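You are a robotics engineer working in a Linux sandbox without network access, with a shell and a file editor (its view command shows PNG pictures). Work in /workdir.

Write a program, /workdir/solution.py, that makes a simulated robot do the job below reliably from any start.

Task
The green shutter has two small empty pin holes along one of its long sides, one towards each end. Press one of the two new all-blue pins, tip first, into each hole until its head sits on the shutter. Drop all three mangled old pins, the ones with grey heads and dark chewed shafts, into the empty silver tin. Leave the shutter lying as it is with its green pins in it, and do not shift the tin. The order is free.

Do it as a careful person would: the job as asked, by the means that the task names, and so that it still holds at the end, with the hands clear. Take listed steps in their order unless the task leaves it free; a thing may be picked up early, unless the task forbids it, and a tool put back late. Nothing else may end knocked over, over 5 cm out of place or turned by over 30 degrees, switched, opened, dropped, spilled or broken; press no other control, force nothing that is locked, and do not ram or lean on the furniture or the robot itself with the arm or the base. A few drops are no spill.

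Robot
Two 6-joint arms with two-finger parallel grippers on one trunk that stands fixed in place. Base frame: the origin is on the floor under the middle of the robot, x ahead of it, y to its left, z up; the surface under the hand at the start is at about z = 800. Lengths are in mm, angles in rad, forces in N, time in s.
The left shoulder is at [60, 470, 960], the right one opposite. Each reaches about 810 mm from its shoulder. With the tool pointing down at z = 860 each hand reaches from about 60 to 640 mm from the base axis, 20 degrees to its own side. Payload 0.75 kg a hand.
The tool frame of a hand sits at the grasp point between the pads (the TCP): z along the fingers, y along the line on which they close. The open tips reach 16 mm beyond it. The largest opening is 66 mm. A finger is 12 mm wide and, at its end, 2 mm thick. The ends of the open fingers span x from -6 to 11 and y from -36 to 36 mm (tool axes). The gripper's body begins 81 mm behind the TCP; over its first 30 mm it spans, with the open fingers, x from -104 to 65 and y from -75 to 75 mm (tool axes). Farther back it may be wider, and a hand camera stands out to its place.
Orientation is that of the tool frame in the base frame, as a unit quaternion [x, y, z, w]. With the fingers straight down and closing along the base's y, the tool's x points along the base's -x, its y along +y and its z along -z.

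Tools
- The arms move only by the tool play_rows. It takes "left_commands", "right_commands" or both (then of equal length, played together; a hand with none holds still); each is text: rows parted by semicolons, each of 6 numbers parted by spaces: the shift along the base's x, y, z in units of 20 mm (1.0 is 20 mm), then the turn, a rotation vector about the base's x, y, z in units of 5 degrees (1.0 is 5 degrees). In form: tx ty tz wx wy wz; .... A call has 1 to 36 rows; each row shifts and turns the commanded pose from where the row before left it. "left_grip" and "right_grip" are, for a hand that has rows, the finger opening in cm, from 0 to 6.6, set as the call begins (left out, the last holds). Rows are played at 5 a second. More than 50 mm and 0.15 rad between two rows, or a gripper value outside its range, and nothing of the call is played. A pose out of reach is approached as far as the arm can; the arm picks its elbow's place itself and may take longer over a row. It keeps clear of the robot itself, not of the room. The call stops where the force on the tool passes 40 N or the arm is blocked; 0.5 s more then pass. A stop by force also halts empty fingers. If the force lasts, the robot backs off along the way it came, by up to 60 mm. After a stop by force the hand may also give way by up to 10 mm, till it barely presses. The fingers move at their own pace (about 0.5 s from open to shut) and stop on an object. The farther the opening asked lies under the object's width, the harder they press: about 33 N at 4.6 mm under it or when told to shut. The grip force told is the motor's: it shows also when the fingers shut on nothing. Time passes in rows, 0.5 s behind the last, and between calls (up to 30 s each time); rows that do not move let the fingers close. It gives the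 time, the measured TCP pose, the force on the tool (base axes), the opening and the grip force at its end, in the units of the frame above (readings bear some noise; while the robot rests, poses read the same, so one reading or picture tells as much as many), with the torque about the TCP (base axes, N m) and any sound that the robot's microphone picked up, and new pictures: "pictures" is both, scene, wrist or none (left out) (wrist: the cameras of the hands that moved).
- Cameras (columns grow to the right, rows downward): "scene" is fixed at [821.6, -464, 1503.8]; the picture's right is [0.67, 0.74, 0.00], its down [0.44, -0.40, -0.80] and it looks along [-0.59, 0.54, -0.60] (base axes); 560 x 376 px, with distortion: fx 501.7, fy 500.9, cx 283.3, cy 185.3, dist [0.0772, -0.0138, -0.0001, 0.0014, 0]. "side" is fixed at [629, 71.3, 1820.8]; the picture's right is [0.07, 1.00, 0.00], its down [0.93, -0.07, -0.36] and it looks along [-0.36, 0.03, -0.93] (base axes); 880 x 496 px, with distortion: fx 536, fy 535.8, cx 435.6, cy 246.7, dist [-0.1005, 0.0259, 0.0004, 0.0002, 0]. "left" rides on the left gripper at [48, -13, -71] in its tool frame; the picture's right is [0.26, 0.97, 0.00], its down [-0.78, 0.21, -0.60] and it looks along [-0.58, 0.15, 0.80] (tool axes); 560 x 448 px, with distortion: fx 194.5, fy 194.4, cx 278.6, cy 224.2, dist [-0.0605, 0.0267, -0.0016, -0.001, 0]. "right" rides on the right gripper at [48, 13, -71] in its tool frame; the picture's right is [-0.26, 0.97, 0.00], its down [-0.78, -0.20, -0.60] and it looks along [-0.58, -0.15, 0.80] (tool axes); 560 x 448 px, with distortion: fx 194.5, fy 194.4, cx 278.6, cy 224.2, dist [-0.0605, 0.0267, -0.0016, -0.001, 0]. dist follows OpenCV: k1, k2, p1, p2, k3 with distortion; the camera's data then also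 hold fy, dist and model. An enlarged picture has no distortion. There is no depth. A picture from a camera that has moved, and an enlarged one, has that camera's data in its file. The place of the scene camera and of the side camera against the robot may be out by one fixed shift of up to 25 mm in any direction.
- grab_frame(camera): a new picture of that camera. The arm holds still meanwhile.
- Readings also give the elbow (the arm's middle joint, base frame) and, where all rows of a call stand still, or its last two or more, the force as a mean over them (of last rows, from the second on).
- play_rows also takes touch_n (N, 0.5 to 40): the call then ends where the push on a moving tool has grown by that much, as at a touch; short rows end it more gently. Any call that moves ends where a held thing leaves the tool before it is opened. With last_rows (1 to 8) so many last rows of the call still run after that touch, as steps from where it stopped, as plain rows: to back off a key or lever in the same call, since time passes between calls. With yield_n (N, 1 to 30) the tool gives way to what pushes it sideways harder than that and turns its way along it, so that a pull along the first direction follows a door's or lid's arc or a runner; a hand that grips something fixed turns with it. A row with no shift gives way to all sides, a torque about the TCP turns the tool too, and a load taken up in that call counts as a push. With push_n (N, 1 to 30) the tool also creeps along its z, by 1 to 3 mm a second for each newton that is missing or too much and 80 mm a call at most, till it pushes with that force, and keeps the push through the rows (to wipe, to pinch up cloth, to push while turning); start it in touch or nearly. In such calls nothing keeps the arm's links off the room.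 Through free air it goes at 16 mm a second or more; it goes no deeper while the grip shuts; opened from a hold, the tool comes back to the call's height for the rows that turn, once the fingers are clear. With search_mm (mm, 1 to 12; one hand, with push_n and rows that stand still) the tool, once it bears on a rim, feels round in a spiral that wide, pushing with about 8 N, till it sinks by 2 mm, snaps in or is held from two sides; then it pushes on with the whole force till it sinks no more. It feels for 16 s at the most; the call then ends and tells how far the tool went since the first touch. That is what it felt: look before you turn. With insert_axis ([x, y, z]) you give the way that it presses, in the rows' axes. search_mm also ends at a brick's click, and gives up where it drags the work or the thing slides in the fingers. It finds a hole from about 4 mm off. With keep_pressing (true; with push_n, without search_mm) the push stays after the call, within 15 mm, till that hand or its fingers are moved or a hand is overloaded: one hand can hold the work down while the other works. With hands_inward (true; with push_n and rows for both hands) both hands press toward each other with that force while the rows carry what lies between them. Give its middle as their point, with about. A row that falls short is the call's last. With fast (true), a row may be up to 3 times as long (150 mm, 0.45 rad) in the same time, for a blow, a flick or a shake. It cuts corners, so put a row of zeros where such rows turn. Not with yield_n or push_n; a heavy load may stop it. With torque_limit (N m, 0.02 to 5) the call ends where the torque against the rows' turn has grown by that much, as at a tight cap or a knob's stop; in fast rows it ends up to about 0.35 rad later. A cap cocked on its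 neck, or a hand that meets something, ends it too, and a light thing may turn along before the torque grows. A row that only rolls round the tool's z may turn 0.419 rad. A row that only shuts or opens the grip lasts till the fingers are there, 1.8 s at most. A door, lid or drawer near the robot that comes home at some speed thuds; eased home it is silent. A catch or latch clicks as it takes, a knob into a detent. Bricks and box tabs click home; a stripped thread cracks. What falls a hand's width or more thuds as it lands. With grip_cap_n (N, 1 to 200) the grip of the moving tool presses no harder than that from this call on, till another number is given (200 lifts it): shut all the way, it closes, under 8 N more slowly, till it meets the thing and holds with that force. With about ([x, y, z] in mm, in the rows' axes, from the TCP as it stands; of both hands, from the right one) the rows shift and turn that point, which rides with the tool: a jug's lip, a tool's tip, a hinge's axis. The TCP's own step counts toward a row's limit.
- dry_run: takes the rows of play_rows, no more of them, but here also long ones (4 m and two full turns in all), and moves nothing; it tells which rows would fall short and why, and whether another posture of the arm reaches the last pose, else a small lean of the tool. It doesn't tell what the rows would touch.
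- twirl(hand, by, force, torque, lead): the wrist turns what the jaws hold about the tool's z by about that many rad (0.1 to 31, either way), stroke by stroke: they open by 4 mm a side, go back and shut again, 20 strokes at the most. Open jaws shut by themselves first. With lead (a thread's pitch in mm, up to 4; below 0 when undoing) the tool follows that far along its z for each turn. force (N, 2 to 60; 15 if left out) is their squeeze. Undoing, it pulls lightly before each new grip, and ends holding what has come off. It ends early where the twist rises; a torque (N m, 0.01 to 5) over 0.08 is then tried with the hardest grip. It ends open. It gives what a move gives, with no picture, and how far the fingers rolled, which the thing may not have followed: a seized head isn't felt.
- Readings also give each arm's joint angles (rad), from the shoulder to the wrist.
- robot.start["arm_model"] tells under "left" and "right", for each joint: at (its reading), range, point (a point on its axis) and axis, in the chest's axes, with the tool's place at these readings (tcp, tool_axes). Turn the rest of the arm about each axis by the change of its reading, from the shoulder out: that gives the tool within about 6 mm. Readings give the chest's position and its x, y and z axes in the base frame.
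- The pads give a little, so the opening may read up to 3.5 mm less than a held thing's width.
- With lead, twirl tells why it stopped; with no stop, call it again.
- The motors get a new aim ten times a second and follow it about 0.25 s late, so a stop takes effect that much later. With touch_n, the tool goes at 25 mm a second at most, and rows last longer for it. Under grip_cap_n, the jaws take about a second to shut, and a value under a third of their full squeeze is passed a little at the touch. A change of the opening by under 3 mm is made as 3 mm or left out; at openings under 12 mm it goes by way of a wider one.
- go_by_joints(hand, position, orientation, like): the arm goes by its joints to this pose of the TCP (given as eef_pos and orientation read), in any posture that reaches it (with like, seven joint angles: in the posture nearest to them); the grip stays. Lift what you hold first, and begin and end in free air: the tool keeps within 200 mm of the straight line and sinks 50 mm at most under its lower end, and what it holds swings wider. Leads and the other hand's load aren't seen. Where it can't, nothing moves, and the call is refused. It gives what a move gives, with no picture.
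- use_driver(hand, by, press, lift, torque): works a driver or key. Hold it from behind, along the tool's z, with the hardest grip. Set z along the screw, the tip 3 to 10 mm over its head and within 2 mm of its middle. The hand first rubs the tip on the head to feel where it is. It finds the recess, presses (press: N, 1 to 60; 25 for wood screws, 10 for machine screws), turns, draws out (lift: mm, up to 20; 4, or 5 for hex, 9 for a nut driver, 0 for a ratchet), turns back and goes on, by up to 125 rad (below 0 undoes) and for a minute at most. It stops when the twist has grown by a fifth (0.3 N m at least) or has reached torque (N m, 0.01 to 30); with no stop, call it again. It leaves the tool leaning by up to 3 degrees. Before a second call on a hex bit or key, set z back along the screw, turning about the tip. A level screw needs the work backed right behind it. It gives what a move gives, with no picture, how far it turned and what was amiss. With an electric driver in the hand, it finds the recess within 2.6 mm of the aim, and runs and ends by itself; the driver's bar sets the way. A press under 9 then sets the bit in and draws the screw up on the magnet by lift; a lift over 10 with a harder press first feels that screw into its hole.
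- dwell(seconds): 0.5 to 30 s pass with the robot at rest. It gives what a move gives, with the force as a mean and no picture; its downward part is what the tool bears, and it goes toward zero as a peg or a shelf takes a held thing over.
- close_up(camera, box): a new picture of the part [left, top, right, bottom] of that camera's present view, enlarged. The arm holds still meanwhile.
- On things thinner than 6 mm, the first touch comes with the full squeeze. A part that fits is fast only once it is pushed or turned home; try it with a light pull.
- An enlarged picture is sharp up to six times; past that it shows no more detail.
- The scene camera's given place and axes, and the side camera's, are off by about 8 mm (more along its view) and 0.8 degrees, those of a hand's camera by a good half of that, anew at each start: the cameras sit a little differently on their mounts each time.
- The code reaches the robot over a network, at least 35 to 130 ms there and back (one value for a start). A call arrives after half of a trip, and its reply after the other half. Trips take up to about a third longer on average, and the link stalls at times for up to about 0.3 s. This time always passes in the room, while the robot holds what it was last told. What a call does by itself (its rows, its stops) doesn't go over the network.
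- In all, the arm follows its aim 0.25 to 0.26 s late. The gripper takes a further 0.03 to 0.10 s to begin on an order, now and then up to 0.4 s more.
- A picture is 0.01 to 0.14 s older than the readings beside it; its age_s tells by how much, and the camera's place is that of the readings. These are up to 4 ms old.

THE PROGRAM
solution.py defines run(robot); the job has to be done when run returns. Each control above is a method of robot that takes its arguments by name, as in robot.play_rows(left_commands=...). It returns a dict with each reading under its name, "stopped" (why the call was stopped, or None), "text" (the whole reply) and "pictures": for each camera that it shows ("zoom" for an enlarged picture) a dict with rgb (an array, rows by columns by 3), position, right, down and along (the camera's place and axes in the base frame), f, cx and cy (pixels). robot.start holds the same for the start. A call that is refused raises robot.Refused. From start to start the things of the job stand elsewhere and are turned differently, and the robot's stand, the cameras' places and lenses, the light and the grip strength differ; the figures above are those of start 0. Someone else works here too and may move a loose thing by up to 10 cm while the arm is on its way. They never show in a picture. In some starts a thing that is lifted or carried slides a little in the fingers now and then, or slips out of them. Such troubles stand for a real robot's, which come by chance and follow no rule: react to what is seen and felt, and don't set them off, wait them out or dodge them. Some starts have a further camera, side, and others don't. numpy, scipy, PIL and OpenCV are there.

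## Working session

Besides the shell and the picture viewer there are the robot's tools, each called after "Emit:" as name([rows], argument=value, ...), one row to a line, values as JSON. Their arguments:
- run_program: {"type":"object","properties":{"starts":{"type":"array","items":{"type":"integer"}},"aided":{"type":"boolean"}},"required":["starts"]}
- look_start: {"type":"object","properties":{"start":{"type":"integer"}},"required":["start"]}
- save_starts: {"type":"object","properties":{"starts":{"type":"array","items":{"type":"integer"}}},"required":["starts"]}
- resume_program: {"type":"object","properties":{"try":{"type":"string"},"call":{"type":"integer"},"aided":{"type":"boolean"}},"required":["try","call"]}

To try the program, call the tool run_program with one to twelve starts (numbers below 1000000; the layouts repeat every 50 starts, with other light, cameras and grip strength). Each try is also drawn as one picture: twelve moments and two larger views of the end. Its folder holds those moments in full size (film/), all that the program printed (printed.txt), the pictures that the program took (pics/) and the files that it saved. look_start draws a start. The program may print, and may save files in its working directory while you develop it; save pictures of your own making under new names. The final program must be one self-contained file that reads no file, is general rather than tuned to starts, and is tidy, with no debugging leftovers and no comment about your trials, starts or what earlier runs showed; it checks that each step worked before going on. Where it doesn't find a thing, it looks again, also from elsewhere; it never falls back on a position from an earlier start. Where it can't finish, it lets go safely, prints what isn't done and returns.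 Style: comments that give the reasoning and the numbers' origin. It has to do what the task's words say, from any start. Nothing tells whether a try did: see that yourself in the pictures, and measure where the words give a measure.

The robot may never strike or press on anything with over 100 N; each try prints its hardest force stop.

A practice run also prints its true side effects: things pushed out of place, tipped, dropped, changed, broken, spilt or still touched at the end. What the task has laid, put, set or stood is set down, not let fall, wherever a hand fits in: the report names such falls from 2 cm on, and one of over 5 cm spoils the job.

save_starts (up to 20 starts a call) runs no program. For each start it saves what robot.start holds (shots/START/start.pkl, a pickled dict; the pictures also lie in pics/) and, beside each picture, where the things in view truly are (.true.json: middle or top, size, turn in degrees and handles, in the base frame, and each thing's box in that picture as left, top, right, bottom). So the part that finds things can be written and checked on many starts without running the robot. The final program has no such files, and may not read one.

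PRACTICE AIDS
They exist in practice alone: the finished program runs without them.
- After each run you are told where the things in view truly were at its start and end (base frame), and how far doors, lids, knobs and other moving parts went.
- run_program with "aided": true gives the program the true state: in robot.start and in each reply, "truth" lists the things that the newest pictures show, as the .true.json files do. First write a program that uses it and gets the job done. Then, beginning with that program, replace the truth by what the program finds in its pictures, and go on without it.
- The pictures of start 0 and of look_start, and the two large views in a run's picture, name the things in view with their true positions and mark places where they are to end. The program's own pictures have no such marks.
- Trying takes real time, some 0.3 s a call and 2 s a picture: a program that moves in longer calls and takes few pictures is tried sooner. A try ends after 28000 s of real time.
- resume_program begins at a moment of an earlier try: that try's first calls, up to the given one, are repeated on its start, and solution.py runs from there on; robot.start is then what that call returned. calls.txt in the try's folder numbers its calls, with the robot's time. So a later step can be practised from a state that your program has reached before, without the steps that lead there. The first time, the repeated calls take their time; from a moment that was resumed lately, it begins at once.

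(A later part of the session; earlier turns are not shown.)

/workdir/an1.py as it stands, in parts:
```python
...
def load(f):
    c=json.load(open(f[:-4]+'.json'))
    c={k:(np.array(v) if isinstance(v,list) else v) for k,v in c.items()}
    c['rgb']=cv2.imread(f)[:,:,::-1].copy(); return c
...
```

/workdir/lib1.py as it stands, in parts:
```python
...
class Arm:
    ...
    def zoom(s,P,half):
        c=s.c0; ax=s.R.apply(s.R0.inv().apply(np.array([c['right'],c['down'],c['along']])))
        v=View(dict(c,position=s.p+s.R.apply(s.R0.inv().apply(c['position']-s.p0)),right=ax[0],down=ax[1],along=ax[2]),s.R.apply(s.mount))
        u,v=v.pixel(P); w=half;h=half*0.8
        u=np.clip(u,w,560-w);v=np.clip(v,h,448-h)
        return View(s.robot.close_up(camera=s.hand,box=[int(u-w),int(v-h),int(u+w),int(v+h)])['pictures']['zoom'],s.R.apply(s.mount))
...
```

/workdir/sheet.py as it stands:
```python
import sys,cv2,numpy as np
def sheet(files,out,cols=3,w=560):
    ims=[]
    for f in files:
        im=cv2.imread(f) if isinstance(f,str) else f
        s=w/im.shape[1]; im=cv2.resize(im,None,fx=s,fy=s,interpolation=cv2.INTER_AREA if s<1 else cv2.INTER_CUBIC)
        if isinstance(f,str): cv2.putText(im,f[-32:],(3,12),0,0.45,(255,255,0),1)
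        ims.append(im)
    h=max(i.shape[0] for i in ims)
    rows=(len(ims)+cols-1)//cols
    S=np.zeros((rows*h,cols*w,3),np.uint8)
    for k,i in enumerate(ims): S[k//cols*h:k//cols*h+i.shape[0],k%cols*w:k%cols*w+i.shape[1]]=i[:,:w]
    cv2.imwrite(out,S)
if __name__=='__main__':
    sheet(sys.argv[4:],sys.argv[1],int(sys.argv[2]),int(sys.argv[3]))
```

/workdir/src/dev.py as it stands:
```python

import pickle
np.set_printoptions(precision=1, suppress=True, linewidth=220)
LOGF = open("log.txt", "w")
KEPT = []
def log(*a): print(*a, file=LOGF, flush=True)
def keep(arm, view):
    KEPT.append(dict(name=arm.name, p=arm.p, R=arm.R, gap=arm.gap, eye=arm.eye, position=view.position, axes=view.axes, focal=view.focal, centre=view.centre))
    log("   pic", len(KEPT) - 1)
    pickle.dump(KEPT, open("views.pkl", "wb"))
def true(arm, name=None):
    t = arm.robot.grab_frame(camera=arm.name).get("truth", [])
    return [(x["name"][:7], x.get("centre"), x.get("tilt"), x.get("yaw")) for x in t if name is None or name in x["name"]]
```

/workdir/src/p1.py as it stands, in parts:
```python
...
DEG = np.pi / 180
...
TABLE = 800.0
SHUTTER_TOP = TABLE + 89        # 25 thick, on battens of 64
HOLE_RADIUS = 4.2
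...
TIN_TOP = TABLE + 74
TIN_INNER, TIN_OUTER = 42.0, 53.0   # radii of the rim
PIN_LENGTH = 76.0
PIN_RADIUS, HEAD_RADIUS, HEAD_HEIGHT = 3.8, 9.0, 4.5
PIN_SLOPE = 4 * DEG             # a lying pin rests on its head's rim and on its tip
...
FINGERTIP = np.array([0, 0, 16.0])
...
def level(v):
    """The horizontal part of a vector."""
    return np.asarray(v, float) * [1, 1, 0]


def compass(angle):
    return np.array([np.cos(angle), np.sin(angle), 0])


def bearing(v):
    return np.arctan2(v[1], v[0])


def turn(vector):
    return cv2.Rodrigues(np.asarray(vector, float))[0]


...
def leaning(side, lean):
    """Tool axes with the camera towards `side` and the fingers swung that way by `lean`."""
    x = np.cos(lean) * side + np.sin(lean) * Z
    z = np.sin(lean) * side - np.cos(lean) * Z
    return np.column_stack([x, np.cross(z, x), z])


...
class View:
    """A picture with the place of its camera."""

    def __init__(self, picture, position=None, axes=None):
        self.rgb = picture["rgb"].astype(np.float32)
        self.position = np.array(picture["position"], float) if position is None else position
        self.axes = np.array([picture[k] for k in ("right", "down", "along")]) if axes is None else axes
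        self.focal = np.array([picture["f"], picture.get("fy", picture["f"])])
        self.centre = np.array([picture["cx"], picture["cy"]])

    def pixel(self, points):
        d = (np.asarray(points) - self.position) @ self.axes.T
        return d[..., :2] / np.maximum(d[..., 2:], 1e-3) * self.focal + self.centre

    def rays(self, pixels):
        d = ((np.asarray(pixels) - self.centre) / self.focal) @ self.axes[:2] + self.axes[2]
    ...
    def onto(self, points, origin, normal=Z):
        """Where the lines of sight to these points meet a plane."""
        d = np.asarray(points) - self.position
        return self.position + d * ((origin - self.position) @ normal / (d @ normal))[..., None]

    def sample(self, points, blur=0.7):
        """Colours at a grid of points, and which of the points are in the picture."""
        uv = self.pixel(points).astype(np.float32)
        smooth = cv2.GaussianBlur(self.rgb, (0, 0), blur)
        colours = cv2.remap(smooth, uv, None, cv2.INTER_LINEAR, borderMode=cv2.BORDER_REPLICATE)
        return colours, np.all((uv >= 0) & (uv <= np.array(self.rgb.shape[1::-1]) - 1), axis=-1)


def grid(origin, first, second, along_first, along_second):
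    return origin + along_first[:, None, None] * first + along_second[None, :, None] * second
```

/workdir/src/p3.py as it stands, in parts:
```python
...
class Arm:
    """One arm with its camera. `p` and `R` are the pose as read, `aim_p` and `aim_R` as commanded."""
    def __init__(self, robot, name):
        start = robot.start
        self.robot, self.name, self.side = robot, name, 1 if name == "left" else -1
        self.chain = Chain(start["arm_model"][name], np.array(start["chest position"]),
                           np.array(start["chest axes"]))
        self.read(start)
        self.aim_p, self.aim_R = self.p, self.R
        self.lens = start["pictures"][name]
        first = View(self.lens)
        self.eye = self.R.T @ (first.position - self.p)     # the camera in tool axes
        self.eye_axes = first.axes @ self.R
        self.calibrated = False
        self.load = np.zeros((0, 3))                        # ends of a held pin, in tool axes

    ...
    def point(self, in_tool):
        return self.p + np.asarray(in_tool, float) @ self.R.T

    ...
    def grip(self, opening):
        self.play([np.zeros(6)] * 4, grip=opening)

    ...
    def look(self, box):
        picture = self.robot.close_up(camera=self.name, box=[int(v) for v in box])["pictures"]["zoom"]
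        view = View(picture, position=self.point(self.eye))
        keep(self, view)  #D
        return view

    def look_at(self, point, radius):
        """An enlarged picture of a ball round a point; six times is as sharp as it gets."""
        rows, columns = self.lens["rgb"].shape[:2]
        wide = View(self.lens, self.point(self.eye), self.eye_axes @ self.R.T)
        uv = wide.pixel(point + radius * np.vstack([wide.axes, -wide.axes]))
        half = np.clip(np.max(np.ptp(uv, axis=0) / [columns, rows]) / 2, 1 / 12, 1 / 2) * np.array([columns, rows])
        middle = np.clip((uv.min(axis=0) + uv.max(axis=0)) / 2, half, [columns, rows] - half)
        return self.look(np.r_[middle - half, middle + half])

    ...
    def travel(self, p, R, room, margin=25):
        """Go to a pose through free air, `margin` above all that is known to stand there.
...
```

Emit:
run_program(starts=[0,2,5,12,15,18,21,27])

```text
start 0: the program ran to its end; ended at 42 s after 22 calls; force stops 0; side effects: none; picture: runs/017_start0/film.png
truly, at the start (base frame, mm): green shutter middle [600.0, 50.0, 876.0], turned 0.0 degrees; mangled pin middle [311.0, -56.0, 806.0], turned 0.0 degrees; scrap tin middle [306.0, 81.0, 837.0], turned -126.0 degrees; mangled pin middle [309.0, 284.0, 806.0], turned 0.0 degrees; mangled pin middle [310.0, -156.0, 806.0], turned 1.0 degrees; new shutter pin middle [310.0, -344.0, 807.0], turned 1.0 degrees; new shutter pin middle [310.0, 444.0, 807.0], turned -179.0 degrees
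truly, at the end (base frame, mm): green shutter middle [600.0, 50.0, 876.0], turned 0.0 degrees; mangled pin middle [311.0, -56.0, 806.0], turned 0.0 degrees; scrap tin middle [306.0, 81.0, 837.0], turned -126.0 degrees; mangled pin middle [309.0, 284.0, 806.0], turned 0.0 degrees; mangled pin middle [310.0, -156.0, 806.0], turned 1.0 degrees; new shutter pin middle [310.0, 444.0, 807.0], turned -179.0 degrees; new shutter pin middle [310.0, -344.0, 807.0], turned 1.0 degrees; pine batten middle [600.0, 550.0, 832.0], turned -90.0 degrees; pine batten middle [600.0, -450.0, 832.0], turned -90.0 degrees
truly, parts that move: top oak drawer slides from 0 (shut) to 396 (open) mm: 0 at the start, 0 to 0 on the way, 0 at the end

start 2: the program ran to its end; ended at 38 s after 22 calls; force stops 0; side effects: none; picture: runs/017_start2/film.png
truly, at the start (base frame, mm): green shutter middle [600.0, 150.0, 876.0], turned 0.0 degrees; mangled pin middle [311.0, 44.0, 806.0], turned 0.0 degrees; scrap tin middle [326.0, 167.0, 837.0], turned 103.0 degrees; mangled pin middle [309.0, 384.0, 806.0], turned 0.0 degrees; mangled pin middle [310.0, -56.0, 806.0], turned 1.0 degrees; pine batten middle [600.0, -350.0, 832.0], turned -90.0 degrees; new shutter pin middle [310.0, -244.0, 807.0], turned 1.0 degrees; top oak drawer middle [502.0, -371.0, 702.0], slid to 0.0 (shut 0.0, open 396.0); old shutter pin middle [767.0, -395.0, 855.0], turned 0.0 degrees; new shutter pin middle [310.0, 544.0, 807.0], turned -179.0 degrees
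truly, at the end (base frame, mm): green shutter middle [600.0, 150.0, 876.0], turned 0.0 degrees; mangled pin middle [311.0, 44.0, 806.0], turned 0.0 degrees; scrap tin middle [326.0, 167.0, 837.0], turned 103.0 degrees; mangled pin middle [309.0, 384.0, 806.0], turned 0.0 degrees; mangled pin middle [310.0, -56.0, 806.0], turned 1.0 degrees; new shutter pin middle [310.0, 544.0, 807.0], turned -179.0 degrees; pine batten middle [600.0, 650.0, 832.0], turned -90.0 degrees; new shutter pin middle [310.0, -244.0, 807.0], turned 1.0 degrees
truly, parts that move: top oak drawer slides from 0 (shut) to 396 (open) mm: 0 at the start, 0 to 0 on the way, 0 at the end

start 5: the program ran to its end; ended at 41 s after 22 calls; force stops 0; side effects: none; picture: runs/017_start5/film.png
truly, at the start (base frame, mm): green shutter middle [600.0, 150.0, 876.0], turned 0.0 degrees; mangled pin middle [311.0, 44.0, 806.0], turned 0.0 degrees; scrap tin middle [335.0, 249.0, 837.0], turned -102.0 degrees; mangled pin middle [309.0, 384.0, 806.0], turned 0.0 degrees; mangled pin middle [310.0, -56.0, 806.0], turned 1.0 degrees; new shutter pin middle [310.0, -244.0, 807.0], turned 1.0 degrees; new shutter pin middle [310.0, 544.0, 807.0], turned -179.0 degrees
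truly, at the end (base frame, mm): green shutter middle [600.0, 150.0, 876.0], turned 0.0 degrees; mangled pin middle [311.0, 44.0, 806.0], turned 0.0 degrees; scrap tin middle [335.0, 249.0, 837.0], turned -102.0 degrees; mangled pin middle [309.0, 384.0, 806.0], turned 0.0 degrees; mangled pin middle [310.0, -56.0, 806.0], turned 1.0 degrees; new shutter pin middle [310.0, 544.0, 807.0], turned -179.0 degrees; pine batten middle [600.0, 650.0, 832.0], turned -90.0 degrees; new shutter pin middle [310.0, -244.0, 807.0], turned 1.0 degrees
truly, parts that move: top oak drawer slides from 0 (shut) to 396 (open) mm: 0 at the start, 0 to 0 on the way, 0 at the end

start 12: the program ran to its end; ended at 43 s after 22 calls; force stops 0; side effects: none; picture: runs/017_start12/film.png
truly, at the start (base frame, mm): green shutter middle [650.0, 100.0, 876.0], turned 0.0 degrees; mangled pin middle [361.0, -6.0, 806.0], turned 0.0 degrees; scrap tin middle [365.0, 204.0, 837.0], turned 129.0 degrees; mangled pin middle [359.0, 334.0, 806.0], turned 0.0 degrees; mangled pin middle [360.0, -106.0, 806.0], turned 1.0 degrees; new shutter pin middle [360.0, 494.0, 807.0], turned -179.0 degrees; new shutter pin middle [360.0, -294.0, 807.0], turned 1.0 degrees
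truly, at the end (base frame, mm): green shutter middle [650.0, 100.0, 876.0], turned 0.0 degrees; mangled pin middle [361.0, -6.0, 806.0], turned 0.0 degrees; scrap tin middle [365.0, 204.0, 837.0], turned 129.0 degrees; mangled pin middle [359.0, 334.0, 806.0], turned 0.0 degrees; mangled pin middle [360.0, -106.0, 806.0], turned 1.0 degrees; new shutter pin middle [360.0, 494.0, 807.0], turned -179.0 degrees; new shutter pin middle [360.0, -294.0, 807.0], turned 1.0 degrees; pine batten middle [650.0, 600.0, 832.0], turned -90.0 degrees
truly, parts that move: top oak drawer slides from 0 (shut) to 396 (open) mm: 0 at the start, 0 to 0 on the way, 0 at the end

start 15: the program ran to its end; ended at 42 s after 22 calls; force stops 0; side effects: none; picture: runs/017_start15/film.png
truly, at the start (base frame, mm): green shutter middle [650.0, 100.0, 876.0], turned 0.0 degrees; mangled pin middle [361.0, -6.0, 806.0], turned 0.0 degrees; scrap tin middle [374.0, 123.0, 837.0], turned -26.0 degrees; mangled pin middle [359.0, 334.0, 806.0], turned 0.0 degrees; mangled pin middle [360.0, -106.0, 806.0], turned 1.0 degrees; new shutter pin middle [360.0, -294.0, 807.0], turned 1.0 degrees; new shutter pin middle [360.0, 494.0, 807.0], turned -179.0 degrees
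truly, at the end (base frame, mm): green shutter middle [650.0, 100.0, 876.0], turned 0.0 degrees; mangled pin middle [361.0, -6.0, 806.0], turned 0.0 degrees; scrap tin middle [374.0, 123.0, 837.0], turned -26.0 degrees; mangled pin middle [359.0, 334.0, 806.0], turned 0.0 degrees; mangled pin middle [360.0, -106.0, 806.0], turned 1.0 degrees; new shutter pin middle [360.0, 494.0, 807.0], turned -179.0 degrees; new shutter pin middle [360.0, -294.0, 807.0], turned 1.0 degrees
truly, parts that move: top oak drawer slides from 0 (shut) to 396 (open) mm: 0 at the start, 0 to 0 on the way, 0 at the end

start 18: the program ran to its end; ended at 42 s after 22 calls; force stops 0; side effects: none; picture: runs/017_start18/film.png
truly, at the start (base frame, mm): green shutter middle [600.0, 50.0, 876.0], turned 0.0 degrees; mangled pin middle [311.0, -56.0, 806.0], turned 0.0 degrees; scrap tin middle [305.0, 93.0, 837.0], turned 94.0 degrees; mangled pin middle [309.0, 284.0, 806.0], turned 0.0 degrees; mangled pin middle [310.0, -156.0, 806.0], turned 1.0 degrees; new shutter pin middle [310.0, -344.0, 807.0], turned 1.0 degrees; new shutter pin middle [310.0, 444.0, 807.0], turned -179.0 degrees
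truly, at the end (base frame, mm): green shutter middle [600.0, 50.0, 876.0], turned 0.0 degrees; mangled pin middle [311.0, -56.0, 806.0], turned 0.0 degrees; scrap tin middle [305.0, 93.0, 837.0], turned 94.0 degrees; mangled pin middle [309.0, 284.0, 806.0], turned 0.0 degrees; mangled pin middle [310.0, -156.0, 806.0], turned 1.0 degrees; new shutter pin middle [310.0, 444.0, 807.0], turned -179.0 degrees; new shutter pin middle [310.0, -344.0, 807.0], turned 1.0 degrees; pine batten middle [600.0, 550.0, 832.0], turned -90.0 degrees; pine batten middle [600.0, -450.0, 832.0], turned -90.0 degrees; top oak drawer middle [502.0, -471.0, 702.0], slid to 0.0 (shut 0.0, open 396.0)
truly, parts that move: top oak drawer slides from 0 (shut) to 396 (open) mm: 0 at the start, 0 to 0 on the way, 0 at the end

start 21: the program ran to its end; ended at 42 s after 22 calls; force stops 0; side effects: none; picture: runs/017_start21/film.png
truly, at the start (base frame, mm): green shutter middle [600.0, 100.0, 876.0], turned 0.0 degrees; mangled pin middle [311.0, -6.0, 806.0], turned 0.0 degrees; scrap tin middle [326.0, 172.0, 837.0], turned 15.0 degrees; mangled pin middle [309.0, 334.0, 806.0], turned 0.0 degrees; mangled pin middle [310.0, -106.0, 806.0], turned 1.0 degrees; new shutter pin middle [310.0, -294.0, 807.0], turned 1.0 degrees; new shutter pin middle [310.0, 494.0, 807.0], turned -179.0 degrees
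truly, at the end (base frame, mm): green shutter middle [600.0, 100.0, 876.0], turned 0.0 degrees; mangled pin middle [311.0, -6.0, 806.0], turned 0.0 degrees; scrap tin middle [326.0, 172.0, 837.0], turned 15.0 degrees; mangled pin middle [309.0, 334.0, 806.0], turned 0.0 degrees; mangled pin middle [310.0, -106.0, 806.0], turned 1.0 degrees; new shutter pin middle [310.0, 494.0, 807.0], turned -179.0 degrees; new shutter pin middle [310.0, -294.0, 807.0], turned 1.0 degrees; pine batten middle [600.0, 600.0, 832.0], turned -90.0 degrees; pine batten middle [600.0, -400.0, 832.0], turned -90.0 degrees
truly, parts that move: top oak drawer slides from 0 (shut) to 396 (open) mm: 0 at the start, 0 to 0 on the way, 0 at the end

start 27: the program ran to its end; ended at 42 s after 22 calls; force stops 0; side effects: none; picture: runs/017_start27/film.png
truly, at the start (base frame, mm): green shutter middle [600.0, 100.0, 876.0], turned 0.0 degrees; mangled pin middle [311.0, -6.0, 806.0], turned 0.0 degrees; scrap tin middle [336.0, 129.0, 837.0], turned 10.0 degrees; mangled pin middle [309.0, 334.0, 806.0], turned 0.0 degrees; mangled pin middle [310.0, -106.0, 806.0], turned 1.0 degrees; new shutter pin middle [310.0, -294.0, 807.0], turned 1.0 degrees; new shutter pin middle [310.0, 494.0, 807.0], turned -179.0 degrees
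truly, at the end (base frame, mm): green shutter middle [600.0, 100.0, 876.0], turned 0.0 degrees; mangled pin middle [311.0, -6.0, 806.0], turned 0.0 degrees; scrap tin middle [336.0, 129.0, 837.0], turned 10.0 degrees; mangled pin middle [309.0, 334.0, 806.0], turned 0.0 degrees; mangled pin middle [310.0, -106.0, 806.0], turned 1.0 degrees; new shutter pin middle [310.0, 494.0, 807.0], turned -179.0 degrees; new shutter pin middle [310.0, -294.0, 807.0], turned 1.0 degrees; pine batten middle [600.0, 600.0, 832.0], turned -90.0 degrees; pine batten middle [600.0, -400.0, 832.0], turned -90.0 degrees
truly, parts that move: top oak drawer slides from 0 (shut) to 396 (open) mm: 0 at the start, 0 to 0 on the way, 0 at the end
```

```bash
cd /workdir && python3 sheet.py view/a.png 4 420 runs/017_start5/pics/*zoom.png; head -8 runs/017_start5/log.txt
```

```text
l t3.0 n12 is [ 281.   561.1 1080.6] lag [-1.  -1.1 -0.6] [ 0.3 -0.7 -0.1] F [10.2  3.   7.4] gap 66.0  
r t9.4 n29 is [ 277.1 -559.  1087.2] lag [ 2.9 -1.  -7.2] [-1.4 -0.1 -0. ] F [-10.1   5.   -8.2] gap 66.0  
l t12.0 n10 is [ 414.8  560.7 1059.5] lag [ 5.2 -0.7  0.5] [ 0.5 -0.4  0. ] F [-11.6  -2.   -5.6] gap 66.0  
   pic 0
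   pic 1
l t14.3 n8 is [ 322.5  521.2 1058.7] lag [-2.5 -1.2  1.3] [ 0.7 -0.2 -0.1] F [12.   3.8  2.9] gap 66.0  
   pic 2
   pic 3
```

View /workdir/view/a.png

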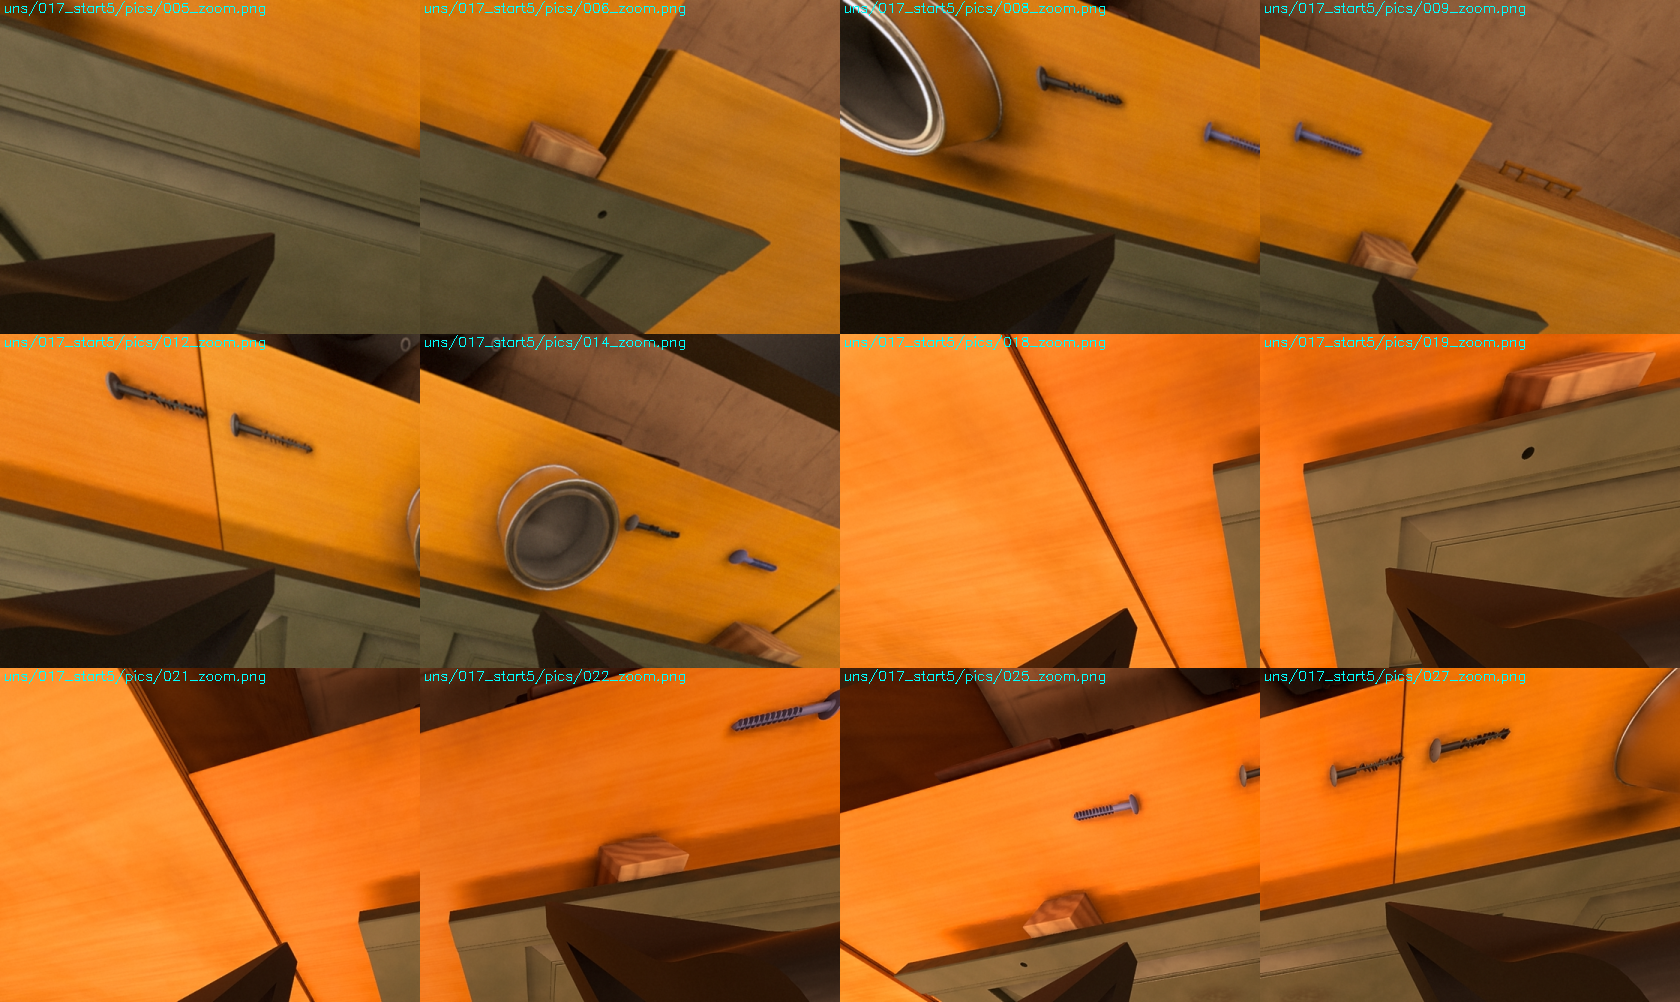

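```bash
cd /workdir && cat > src/p2.py <<'EOF'

# ---------------------------------------------------------------- seeing

@dataclass(eq=False)
class Pin:
    """A lying pin: `middle` is on its axis, `way` runs level from head to tip."""
    middle: np.ndarray
    way: np.ndarray
    new: bool
    floor: float        # height of what it lies on
    distance: float     # from the camera that saw it

    def at(self, from_head):
        """The point of the axis that far from the top of the head."""
        return self.middle + (from_head - PIN_LENGTH / 2) * (self.way - np.tan(PIN_SLOPE) * Z)


class Plan:
    """A picture redrawn from straight above for one height, `cell` mm to a pixel."""

    def __init__(self, view, middle, radius, cell=1.0):
        ticks = np.arange(-radius, radius + cell / 2, cell)
        self.view, self.cell = view, cell
        self.points = grid(middle, X, Y, ticks, ticks)
        self.rgb, self.seen = view.sample(self.points)
        self.seen &= ~view.hidden(self.points)

    def blur(self, image, mm):
        return cv2.GaussianBlur(image.astype(np.float32), (0, 0), mm / self.cell)

    def ground(self, mm):
        """The colours with everything narrower than about half of `mm` taken out."""
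        return cv2.medianBlur(self.rgb.astype(np.uint8), int(mm / self.cell) | 1).astype(np.float32) + 1

    def oddness(self):
        """How far each colour is from the ground round it: 0.5 and more on a pin, under 0.3 in a shadow."""
        ground = self.ground(35)
        return np.linalg.norm(self.rgb - ground, axis=2) / np.linalg.norm(ground, axis=2)

    def index(self, points):
        return (np.asarray(points)[..., :2] - self.points[0, 0, :2]) / self.cell

    def read(self, image, points, outside=np.nan):
        """Values of an image of this plan at points in its plane."""
        at = np.moveaxis(self.index(points), -1, 0)
        return ndimage.map_coordinates(np.where(self.seen, image, outside), at, order=1, cval=outside)


def blueness(rgb):
    """Blue over green: above 1 on a new pin, and well below it on all else in this warm light."""
    return rgb[..., 2] / (rgb[..., 1] + 4)


def find_pins(view, middle, radius, floor):
    """The pins that lie on a flat top: a bar with a wider head, and clear ground all round."""
    plan = Plan(view, level(middle) + (floor + HEAD_RADIUS - 1) * Z, radius)
    odd = np.minimum(plan.blur(plan.oddness(), 1.3), 0.6)
    places = plan.points[(odd > 0.3) & plan.seen & (np.indices(odd.shape).sum(axis=0) % 2 == 0)]
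    # Probes as (distance from the head's top, offset to the side).
    shaft = [(s, 0) for s in range(12, 64, 10)]
    head = [(3.5, -6), (3.5, 6)]
    clear = [(s, y) for s in (22, 44, 66) for y in (-11, 11)] + [(-13, 0), (88, 0)]
    probes = np.array(shaft + head + clear) - [PIN_LENGTH / 2, 0]
    count = len(shaft) + len(head)
    best, ways = np.zeros(len(places)), np.zeros((len(places), 3))
    for angle in np.arange(0, 360, 5) * DEG:
        way = compass(angle)
        offsets = probes @ [way, np.cross(Z, way)]
        live = np.nonzero(plan.read(odd, places[:, None] + offsets[[0, 5]], 0).min(axis=1) > 0.25)[0]
        on = plan.read(odd, places[live, None] + offsets[:count], 0)
        off = plan.read(odd, places[live, None] + offsets[count:], 0.2)
        score = (on.min(axis=1) + on.mean(axis=1)) / 2 - off.max(axis=1)
        score[on.min(axis=1) < off.max(axis=1) + 0.05] = 0
        better = score > best[live]
        best[live[better]], ways[live[better]] = score[better], way
    pins = []
    while len(best) and best.max() > 0.15:
        k = best.argmax()
        along = places[k] + np.arange(-28, 25)[:, None] * ways[k]
        blue = np.nanpercentile(plan.read(blueness(plan.rgb), along), 75)
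        pins.append(Pin(places[k] - Z, ways[k], blue > 0.95, floor, np.linalg.norm(places[k] - view.position)))
        pins[-1].info = (round(best[k], 2), round(blue, 2))  #D
        gaps = places - places[k]
        best[(np.abs(gaps @ ways[k]) < 45) & (np.abs(gaps @ np.cross(Z, ways[k])) < 10)] = 0
    return pins


def fit_pin(view, pin):
    """Fit the pin's outline to a close picture. Its apparent length gives its distance, so
    the result holds relative to the camera whatever the error of the arm's reading."""
    plan = Plan(view, pin.middle, 55, cell=0.4)
    gain = np.where(plan.seen, np.clip(plan.oddness() - 0.33, -0.2, 0.2), 0).astype(np.float32)
    ring = np.linspace(0, 2 * np.pi, 20, endpoint=False)
    # Convex parts as rings (distance from the head's top, radius); the ribs count by their mean width.
    parts = [[(0, 3), (2.5, HEAD_RADIUS), (HEAD_HEIGHT, HEAD_RADIUS)], [(4, 3.2), (69, 3.4), (PIN_LENGTH, 0)]]

    def moved(x):
        scale = np.exp(x[3] / 60)
        middle = view.position + scale * (pin.middle + [x[0], x[1], 0] - view.position)
        return Pin(middle, turn(Z * x[2] / 40) @ pin.way, pin.new, pin.floor, pin.distance * scale)

    def misfit(x):
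        guess = moved(x)
        circle = np.outer(np.cos(ring), Z) + np.outer(np.sin(ring), np.cross(Z, guess.way))
        mask = np.zeros(gain.shape, np.uint8)
        for part in parts:
            points = view.onto(np.vstack([guess.at(s) + r * circle for s, r in part]), pin.middle)
            corners = (plan.index(points)[:, ::-1] * 16).astype(np.int32)
            cv2.fillConvexPoly(mask, cv2.convexHull(corners), 255, cv2.LINE_AA, 4)
        return -np.sum(mask * gain)

    x = np.zeros(4)
    for size in (3, 1.5):
        simplex = x + size * np.vstack([np.zeros(4), np.eye(4)])
        x = optimize.minimize(misfit, x, method="Nelder-Mead",
                              options={"initial_simplex": simplex, "xatol": 0.1, "fatol": 1e3}).x
    return moved(x)


def find_tin(view, middle, radius):
    """Centre of the tin's rim and how clearly it shows: the rim is a band of concentric edges."""
    plan = Plan(view, level(middle) + TIN_TOP * Z, radius)
    d_x, d_y = np.gradient(np.log(plan.blur(plan.rgb, 0.8) + 25), axis=(0, 1))
    # Edge directions as doubled angles, so that light-to-dark and dark-to-light add up.
    edges = ((d_x + 1j * d_y) ** 2).sum(axis=2)
    edges *= ndimage.binary_erosion(plan.seen, iterations=3) / (np.abs(edges) + 0.003)
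    offsets = np.add.outer(np.arange(-58, 59), 1j * np.arange(-58, 59))
    band = (np.abs(offsets) > TIN_INNER - 2) & (np.abs(offsets) < TIN_OUTER + 2)
    kernel = band * np.exp(2j * np.angle(offsets)) / band.sum()
    score = sum(cv2.filter2D(part(edges), -1, part(kernel), borderType=cv2.BORDER_CONSTANT)
                for part in (np.real, np.imag))
    k = np.unravel_index(score.argmax(), score.shape)
    return plan.points[k], score[k]


def fit_tin(view, centre):
    """The rim's centre from its outer edge, where bare metal gives way to the orange worktop
    (or its mirror image in the tin's wall); the rim's apparent size gives its distance."""
    angles, radii = np.arange(0, 360, 4) * DEG, np.arange(TIN_OUTER - 10, TIN_OUTER + 10, 0.25)
    points = centre + np.array([compass(a) for a in angles])[:, None] * radii[:, None]
    rgb, seen = view.sample(points)
    warmth = (rgb[..., 0] - rgb[..., 2]) / (rgb[..., 0] + rgb[..., 2] + 20)
    rise = ndimage.gaussian_filter1d(warmth, 3, axis=1, order=1)
    good = (seen & ~view.hidden(points)).all(axis=1) & (rise.max(axis=1) > 0.012)
    edge = points[np.arange(len(angles)), rise.argmax(axis=1)][good, :2]
    if len(edge) < 30:
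        return None
    fit = optimize.least_squares(lambda x: np.linalg.norm(edge - x[:2], axis=1) - x[2],
                                 [*centre[:2], TIN_OUTER], loss="cauchy", f_scale=0.7)
    if np.sum(np.abs(fit.fun) < 1.2) < 30:
        return None
    return view.position + (np.r_[fit.x[:2], centre[2]] - view.position) * TIN_OUTER / fit.x[2]


def find_holes(view, middle, radius):
    """Empty pin holes: dark spots of their size with plain shutter all round."""
    plan = Plan(view, level(middle) + SHUTTER_TOP * Z, radius)
    ground = plan.ground(25)
    shade = plan.blur(plan.rgb.sum(axis=2) / ground.sum(axis=2), 1.2)
    # The shutter's olive has nearly as much green as red; wood and floor have far less.
    olive = (ground[..., 1] > 0.7 * ground[..., 0]) & (ground[..., 2] < 0.9 * ground[..., 1])
    spots = plan.points[(shade < 0.6) & (shade == ndimage.minimum_filter(shade, 11)) & olive & plan.seen]
    circle = np.array([compass(a) for a in np.arange(0, 360, 15) * DEG])
    holes = []
    for spot in spots:
        for _ in range(2):
            near = spot + grid(np.zeros(3), X, Y, *[np.arange(-6.0, 7)] * 2).reshape(-1, 3)
            dark = plan.read(shade, near, 1) < 0.7
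            spot = near[dark].mean(axis=0)
        inner, outer = plan.read(shade, spot + 2 * circle, 1), plan.read(shade, spot + 8.5 * circle)
        if inner.max() < 0.72 and np.mean(np.abs(outer - 1) < 0.18) > 0.9:
            holes.append(spot)
    return holes


def fit_hole(view, centre, normal=Z):
    """Centre and normal of a hole from its outline: the cone of sight through a circle
    of known size fixes both. None if too little of the outline shows."""
    angles, radii = np.arange(0, 360, 2) * DEG, np.arange(0.5, 1.6, 0.015) * HOLE_RADIUS
    points = centre + np.array([compass(a) for a in angles])[:, None] * radii[:, None]
    rgb, seen = view.sample(points, blur=1)
    grey = rgb.mean(axis=2)
    rise = np.gradient(grey, axis=1)
    weight = np.maximum(rise - 0.4 * rise.max(axis=1, keepdims=True), 0) + 1e-9
    weight *= np.abs(np.arange(len(radii)) - rise.argmax(axis=1)[:, None]) < 12
    edge = (points * weight[..., None]).sum(axis=1) / weight.sum(axis=1)[:, None]
    good = seen.all(axis=1) & (grey[:, 0] < 0.7 * grey[:, -1])
    good &= ~ndimage.maximum_filter1d(blueness(rgb).max(axis=1) > 1, 15, mode="wrap")
    if good.mean() < 0.7:
        return None
    rays = edge[good] - view.position

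    def flat(tilt):
        d = rays @ turn([tilt[0], tilt[1], 0])
        return d[:, :2] / -d[:, 2:]

    tilt = np.cross(Z, normal)[:2]
    first = flat(tilt)
    fit = optimize.least_squares(lambda x: np.linalg.norm(flat(x) - x[2:4], axis=1) / x[4] - 1,
                                 [*tilt, *first.mean(axis=0), 1.41 * first.std(axis=0).mean()],
                                 loss="soft_l1", f_scale=0.02)
    if np.median(np.abs(fit.fun)) > 0.03:
        return None
    axes = turn([*fit.x[:2], 0])
    return view.position + axes @ np.r_[fit.x[2:4], -1] * HOLE_RADIUS / fit.x[4], axes @ Z

EOF
python3 - <<'EOF'
s=open('/workdir/src/p1.py').read()
s=s.replace('''    """A picture with the place of its camera."""

    def __init__(self, picture, position=None, axes=None):
        self.rgb = picture["rgb"].astype(np.float32)
        self.position = np.array(picture["position"], float) if position is None else position
        self.axes = np.array([picture[k] for k in ("right", "down", "along")]) if axes is None else axes
''','''    """A picture of a hand's camera, with the place of the camera and of the fingers."""

    def __init__(self, picture, arm):
        self.rgb = picture["rgb"].astype(np.float32)
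        self.position, self.axes = arm.point(arm.eye), arm.eye_axes @ arm.R.T
        self.p, self.R, self.gap = arm.p, arm.R, arm.gap
''')
s=s.replace('''    def sample(self, points, blur=0.7):''','''    def hidden(self, points):
        """Which points the gripper may cover: all that lie behind the fingertips' upper corners,
        but for the slot between the fingers."""
        at = (self.onto(points, self.p + self.R @ FINGERTIP, self.R[:, 2]) - self.p) @ self.R
        aside = np.abs(at[..., 1]) - self.gap / 2
        ahead = (np.asarray(points) - self.position) @ self.R[:, 2] > 0
        return ~ahead | (at[..., 0] < -25) | ((aside > -2.5) & (at[..., 0] < 8.5))

    def sample(self, points, blur=0.7):''')
open('/workdir/src/p1.py','w').write(s)
s=open('/workdir/src/p3.py').read()
s=s.replace('''        first = View(self.lens)
        self.eye = self.R.T @ (first.position - self.p)     # the camera in tool axes
        self.eye_axes = first.axes @ self.R
''','''        self.eye = (self.lens["position"] - self.p) @ self.R    # the camera in tool axes
        self.eye_axes = np.array([self.lens[k] for k in ("right", "down", "along")]) @ self.R
''').replace('View(picture, position=self.point(self.eye))','View(picture, self)').replace('View(self.lens, self.point(self.eye), self.eye_axes @ self.R.T)','View(self.lens, self)')
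open('/workdir/src/p3.py','w').write(s)
EOF
cat > off.py <<'EOF'
import pickle,glob,time,sys
from sheet import sheet
exec(open('src/p1.py').read()+open('src/p2.py').read())
np.set_printoptions(precision=1, suppress=True, linewidth=220)
def log(*a): pass
def views(run):
    K=pickle.load(open(f'runs/{run}/views.pkl','rb')); fs=sorted(glob.glob(f'runs/{run}/pics/*zoom.png'),key=lambda f:int(f.split('/')[-1].split('_')[0])); out=[]
    for k,f in zip(K,fs):
        v=View.__new__(View); v.__dict__.update(k); v.rgb=cv2.imread(f)[:,:,::-1].astype(np.float32); v.file=f; out.append(v)
    return out
def bgr(x): return np.clip(x[...,::-1],0,255).astype(np.uint8).copy()
EOF
cat > t2.py <<'EOF'
from off import *
for st in sys.argv[1:]:
    V=views('017_start'+st); t=time.time(); print('start',st)
    for i,v in enumerate(V):
        P=find_pins(v,v.position,320,TABLE); Q=find_pins(v,v.position,250,SHUTTER_TOP); T=find_tin(v,v.position,280); H=find_holes(v,v.position,250)
        s=' '.join('[%d %d %d %s %s]'%(*p.middle[:2],np.round(bearing(p.way)/DEG),*p.info) for p in P)
        print(' ',i,s,'Q%d'%len(Q),'tin %.2f'%T[1],(T[0],fit_tin(v,T[0])) if T[1]>.15 else '',*H)
    print(time.time()-t)
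EOF
python3 t2.py 0 5 12 | sed 's/array//g'
```

```text
start 0
  0  Q0 tin 0.13 
  1 [539 670 5 0.19 0.52] [380 611 170 0.16 0.09] Q2 tin 0.22 (([370.5, 643.8, 874. ]), None) [431.8 594.5 889. ]
  2 [294 291 90 0.54 0.74] [304 447 85 0.5 1.15] [449 560 75 0.17 0.49] [435 336 -100 0.15 0.42] Q3 tin 0.13  [432.5 589.2 889. ]
  3 [400 603 170 0.21 0.09] [447 546 -85 0.18 0.47] Q1 tin 0.21 (([364.1, 541. , 874. ]), None) [432.5 589.1 889. ]
  4 [304 -42 85 0.48 0.75] [279 38 -45 0.25 0.98] [300 -136 -90 0.17 0.63] Q0 tin 0.75 (([305.4,  87.4, 874. ]), ([305.3,  87.4, 876.2])) [294.6  81.3 889. ]
  5 [319 290 90 0.46 0.72] Q0 tin 0.33 (([304.4,  89.4, 874. ]), ([304.8,  87.3, 877.2]))
  6 [541 -588 -5 0.17 0.59] Q0 tin 0.19 (([ 508.7, -626. ,  874. ]), None) [ 472.7 -578.   889. ]
  7 [541 -588 -5 0.18 0.6] Q0 tin 0.12  [ 433.8 -491.1  889. ] [ 472.6 -577.9  889. ]
  8 [296 -817 -10 0.17 0.08] Q2 tin 0.18 (([ 303.9, -708.8,  874. ]), None)
  9 [310 -337 -90 0.57 1.2] Q1 tin 0.11  [ 437.  -490.2  889. ]
  10 [309 -338 -90 0.5 1.22] [308 -147 90 0.44 0.64] Q2 tin 0.11 
  11 [307 -48 90 0.45 0.74] [306 -149 -90 0.19 0.68] Q0 tin 0.41 (([305.1,  89. , 874. ]), ([298.4,  79.5, 889.1]))
7.393857955932617
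start 5
  0  Q0 tin 0.10 
  1 [362 702 180 0.46 0.25] Q1 tin 0.23 (([370.7, 716.3, 874. ]), None) [436.4 693.8 889. ]
  2 [311 378 90 0.54 0.77] [314 539 85 0.28 1.23] [342 221 15 0.17 1.0] Q1 tin 0.39 (([337.9, 243. , 874. ]), ([330.9, 257.7, 891.1]))
  3 [312 539 90 0.47 1.23] [365 700 180 0.16 0.28] Q2 tin 0.20 (([346.9, 707. , 874. ]), None)
  4 [309 -68 90 0.54 0.81] [311 31 90 0.49 0.78] Q2 tin 0.15 
  5 [311 373 90 0.35 0.73] Q4 tin 0.69 (([335.5, 241. , 874. ]), ([333.9, 237.9, 882.1]))
  6  Q0 tin 0.14 
  7 [429 -510 90 0.19 0.28] Q1 tin 0.16 (([ 507.9, -511. ,  874. ]), None) [ 447.  -370.1  889. ]
  8 [277 -681 -10 0.23 0.13] [444 -520 85 0.23 0.32] Q2 tin 0.16 (([ 293.3, -601.4,  874. ]), None)
  9  Q1 tin 0.12 
  10 [287 -246 -95 0.48 1.14] Q2 tin 0.12 
  11 [305 37 85 0.49 0.65] [298 -61 85 0.43 0.69] Q0 tin 0.17 (([347.8,  -7.2, 874. ]), None)
7.288713216781616
start 12
  0 [364 490 90 0.19 0.36] Q1 tin 0.15 (([407.2, 511.7, 874. ]), None)
  1 [484 600 -80 0.23 0.43] [435 645 175 0.18 0.09] Q2 tin 0.24 (([396.2, 671.7, 874. ]), None) [473.  637.8 889. ]
  2 [366 330 95 0.5 0.7] [355 489 95 0.44 1.12] [299 321 -85 0.21 0.27] Q2 tin 0.24 (([346.1, 291.4, 874. ]), None)
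  3  Q2 tin 0.19 (([365.1, 667.4, 874. ]), None)
  4 [372 -87 95 0.53 0.74] [367 7 95 0.47 0.73] [252 96 -85 0.31 0.07] [295 -112 -85 0.23 0.17] Q1 tin 0.30 (([362.6, 211. , 874. ]), ([361.1, 211.5, 875.2]))
  5 [346 342 95 0.41 0.65] [279 299 90 0.27 0.37] [250 116 100 0.16 0.12] Q2 tin 0.73 (([361.6, 213. , 874. ]), ([360. , 211.5, 878.2]))
  6 [332 -777 -5 0.22 0.12] [484 -601 95 0.15 0.33] Q2 tin 0.17 (([ 354.2, -682.9,  874. ]), None)
  7 [484 -375 80 0.23 0.44] [484 -311 80 0.18 0.36] Q1 tin 0.14  [ 476.9 -451.4  889. ]
  8 [335 -780 -5 0.21 0.09] Q1 tin 0.19 (([ 334.8, -678.2,  874. ]), None)
  9 [354 -309 -90 0.55 1.21] Q0 tin 0.12 
  10 [362 -300 -95 0.49 1.19] [364 -112 90 0.21 0.73] [285 -273 -90 0.15 0.29] Q1 tin 0.23 (([ 249.6, -329. ,  874. ]), None)
  11 [364 -12 90 0.47 0.72] [363 -111 90 0.42 0.73] [295 122 -90 0.34 0.12] [258 -100 -90 0.26 0.09] Q1 tin 0.24 (([348.6, 129. , 874. ]), ([368.2, 185.5, 808.7]))
6.854445219039917
```

```bash
cd /workdir && cat > t3.py <<'EOF'
from off import *
ims=[]
for st,i in ((0,1),(0,4),(0,7),(5,1),(12,4),(12,11)):
    v=views('017_start%d'%st)[i]; p=Plan(v,level(v.position)+[60,0,808],260)
    a=bgr(p.rgb*np.where(p.seen,1,0.3)[...,None])[100:420]; b=bgr(np.dstack([p.oddness()*p.seen*350]*3))[100:420]; ims.append(np.vstack([a,b]))
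sheet(ims,'view/a.png',3,521)
EOF
python3 t3.py
```

```text
(no output)
```

View /workdir/view/a.png

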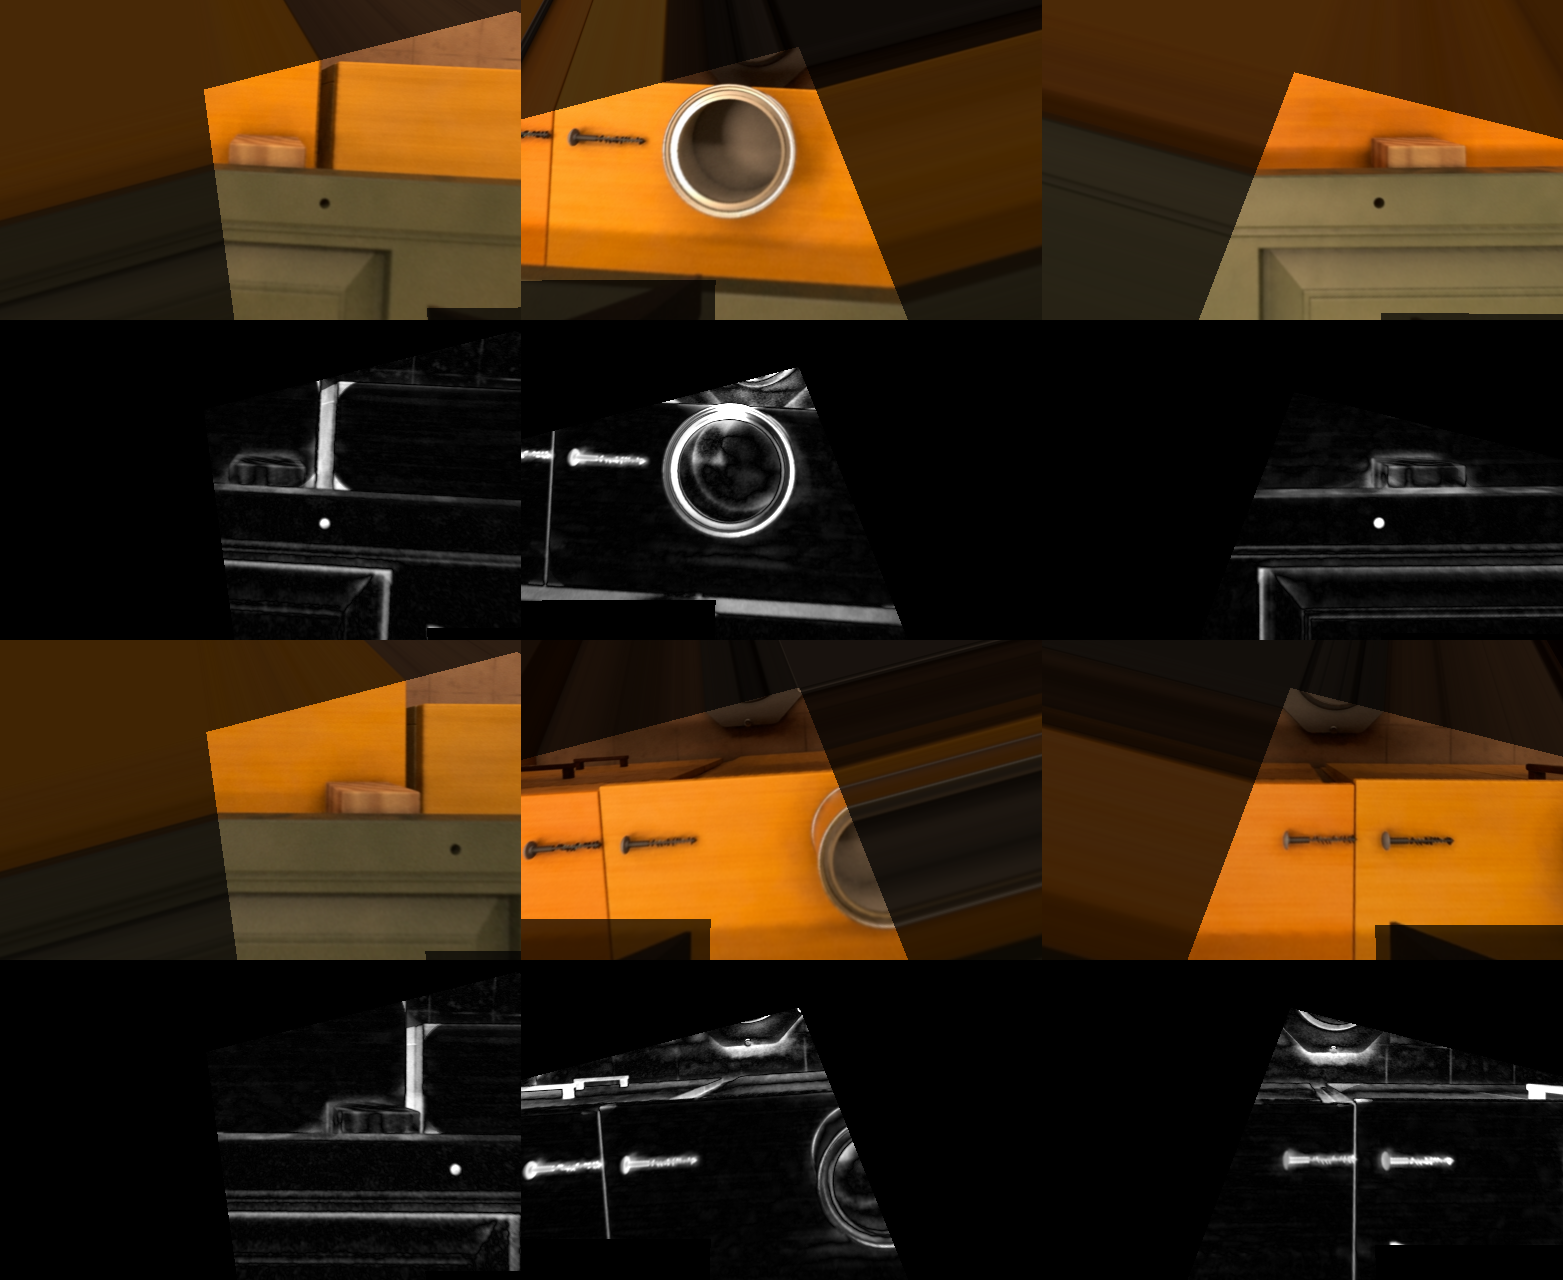

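```bash
cd /workdir && cat > exp.py <<'EOF'
class Room:
    def clearance(self, points): return (points[:,2]-np.where(points[:,0]>380,890,878)).min()
def run(robot):
    room=Room(); l,r=[Arm(robot,n) for n in ('left','right')]
    r.travel(np.array([330,-150,960.]),leaning(-X,0),room); r.grip(7)
    l.travel(np.array([330,150,1020.]),leaning(Y,-80*DEG),room)
    l.look_at(r.point([-10,0,-40]),130); pickle.dump((r.p,r.R),open('r1.pkl','wb'))
    r.travel(np.array([330,-150,960.]),leaning(Y,0),room); r.grip(30)
    l.look_at(r.point([0,0,-40]),130); pickle.dump((r.p,r.R),open('r2.pkl','wb'))
EOF
cat src/p1.py src/p3.py src/dev.py exp.py > solution.py
```

```text
(no output)
```

Emit:
run_program(starts=[0])

```text
start 0: the program ran to its end; ended at 21 s after 8 calls; force stops 0; side effects: none; picture: runs/018_start0/film.png
truly, at the start (base frame, mm): green shutter middle [600.0, 50.0, 876.0], turned 0.0 degrees; mangled pin middle [311.0, -56.0, 806.0], turned 0.0 degrees; scrap tin middle [306.0, 81.0, 837.0], turned -126.0 degrees; mangled pin middle [309.0, 284.0, 806.0], turned 0.0 degrees; mangled pin middle [310.0, -156.0, 806.0], turned 1.0 degrees; new shutter pin middle [310.0, -344.0, 807.0], turned 1.0 degrees; new shutter pin middle [310.0, 444.0, 807.0], turned -179.0 degrees
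truly, at the end (base frame, mm): green shutter middle [600.0, 50.0, 876.0], turned 0.0 degrees; mangled pin middle [311.0, -56.0, 806.0], turned 0.0 degrees; scrap tin middle [306.0, 81.0, 837.0], turned -126.0 degrees; mangled pin middle [309.0, 284.0, 806.0], turned 0.0 degrees; mangled pin middle [310.0, -156.0, 806.0], turned 1.0 degrees; new shutter pin middle [310.0, -344.0, 807.0], turned 1.0 degrees; new shutter pin middle [310.0, 444.0, 807.0], turned -179.0 degrees; pine batten middle [600.0, -450.0, 832.0], turned -90.0 degrees
truly, parts that move: top oak drawer slides from 0 (shut) to 396 (open) mm: 0 at the start, 0 to 0 on the way, 0 at the end
```

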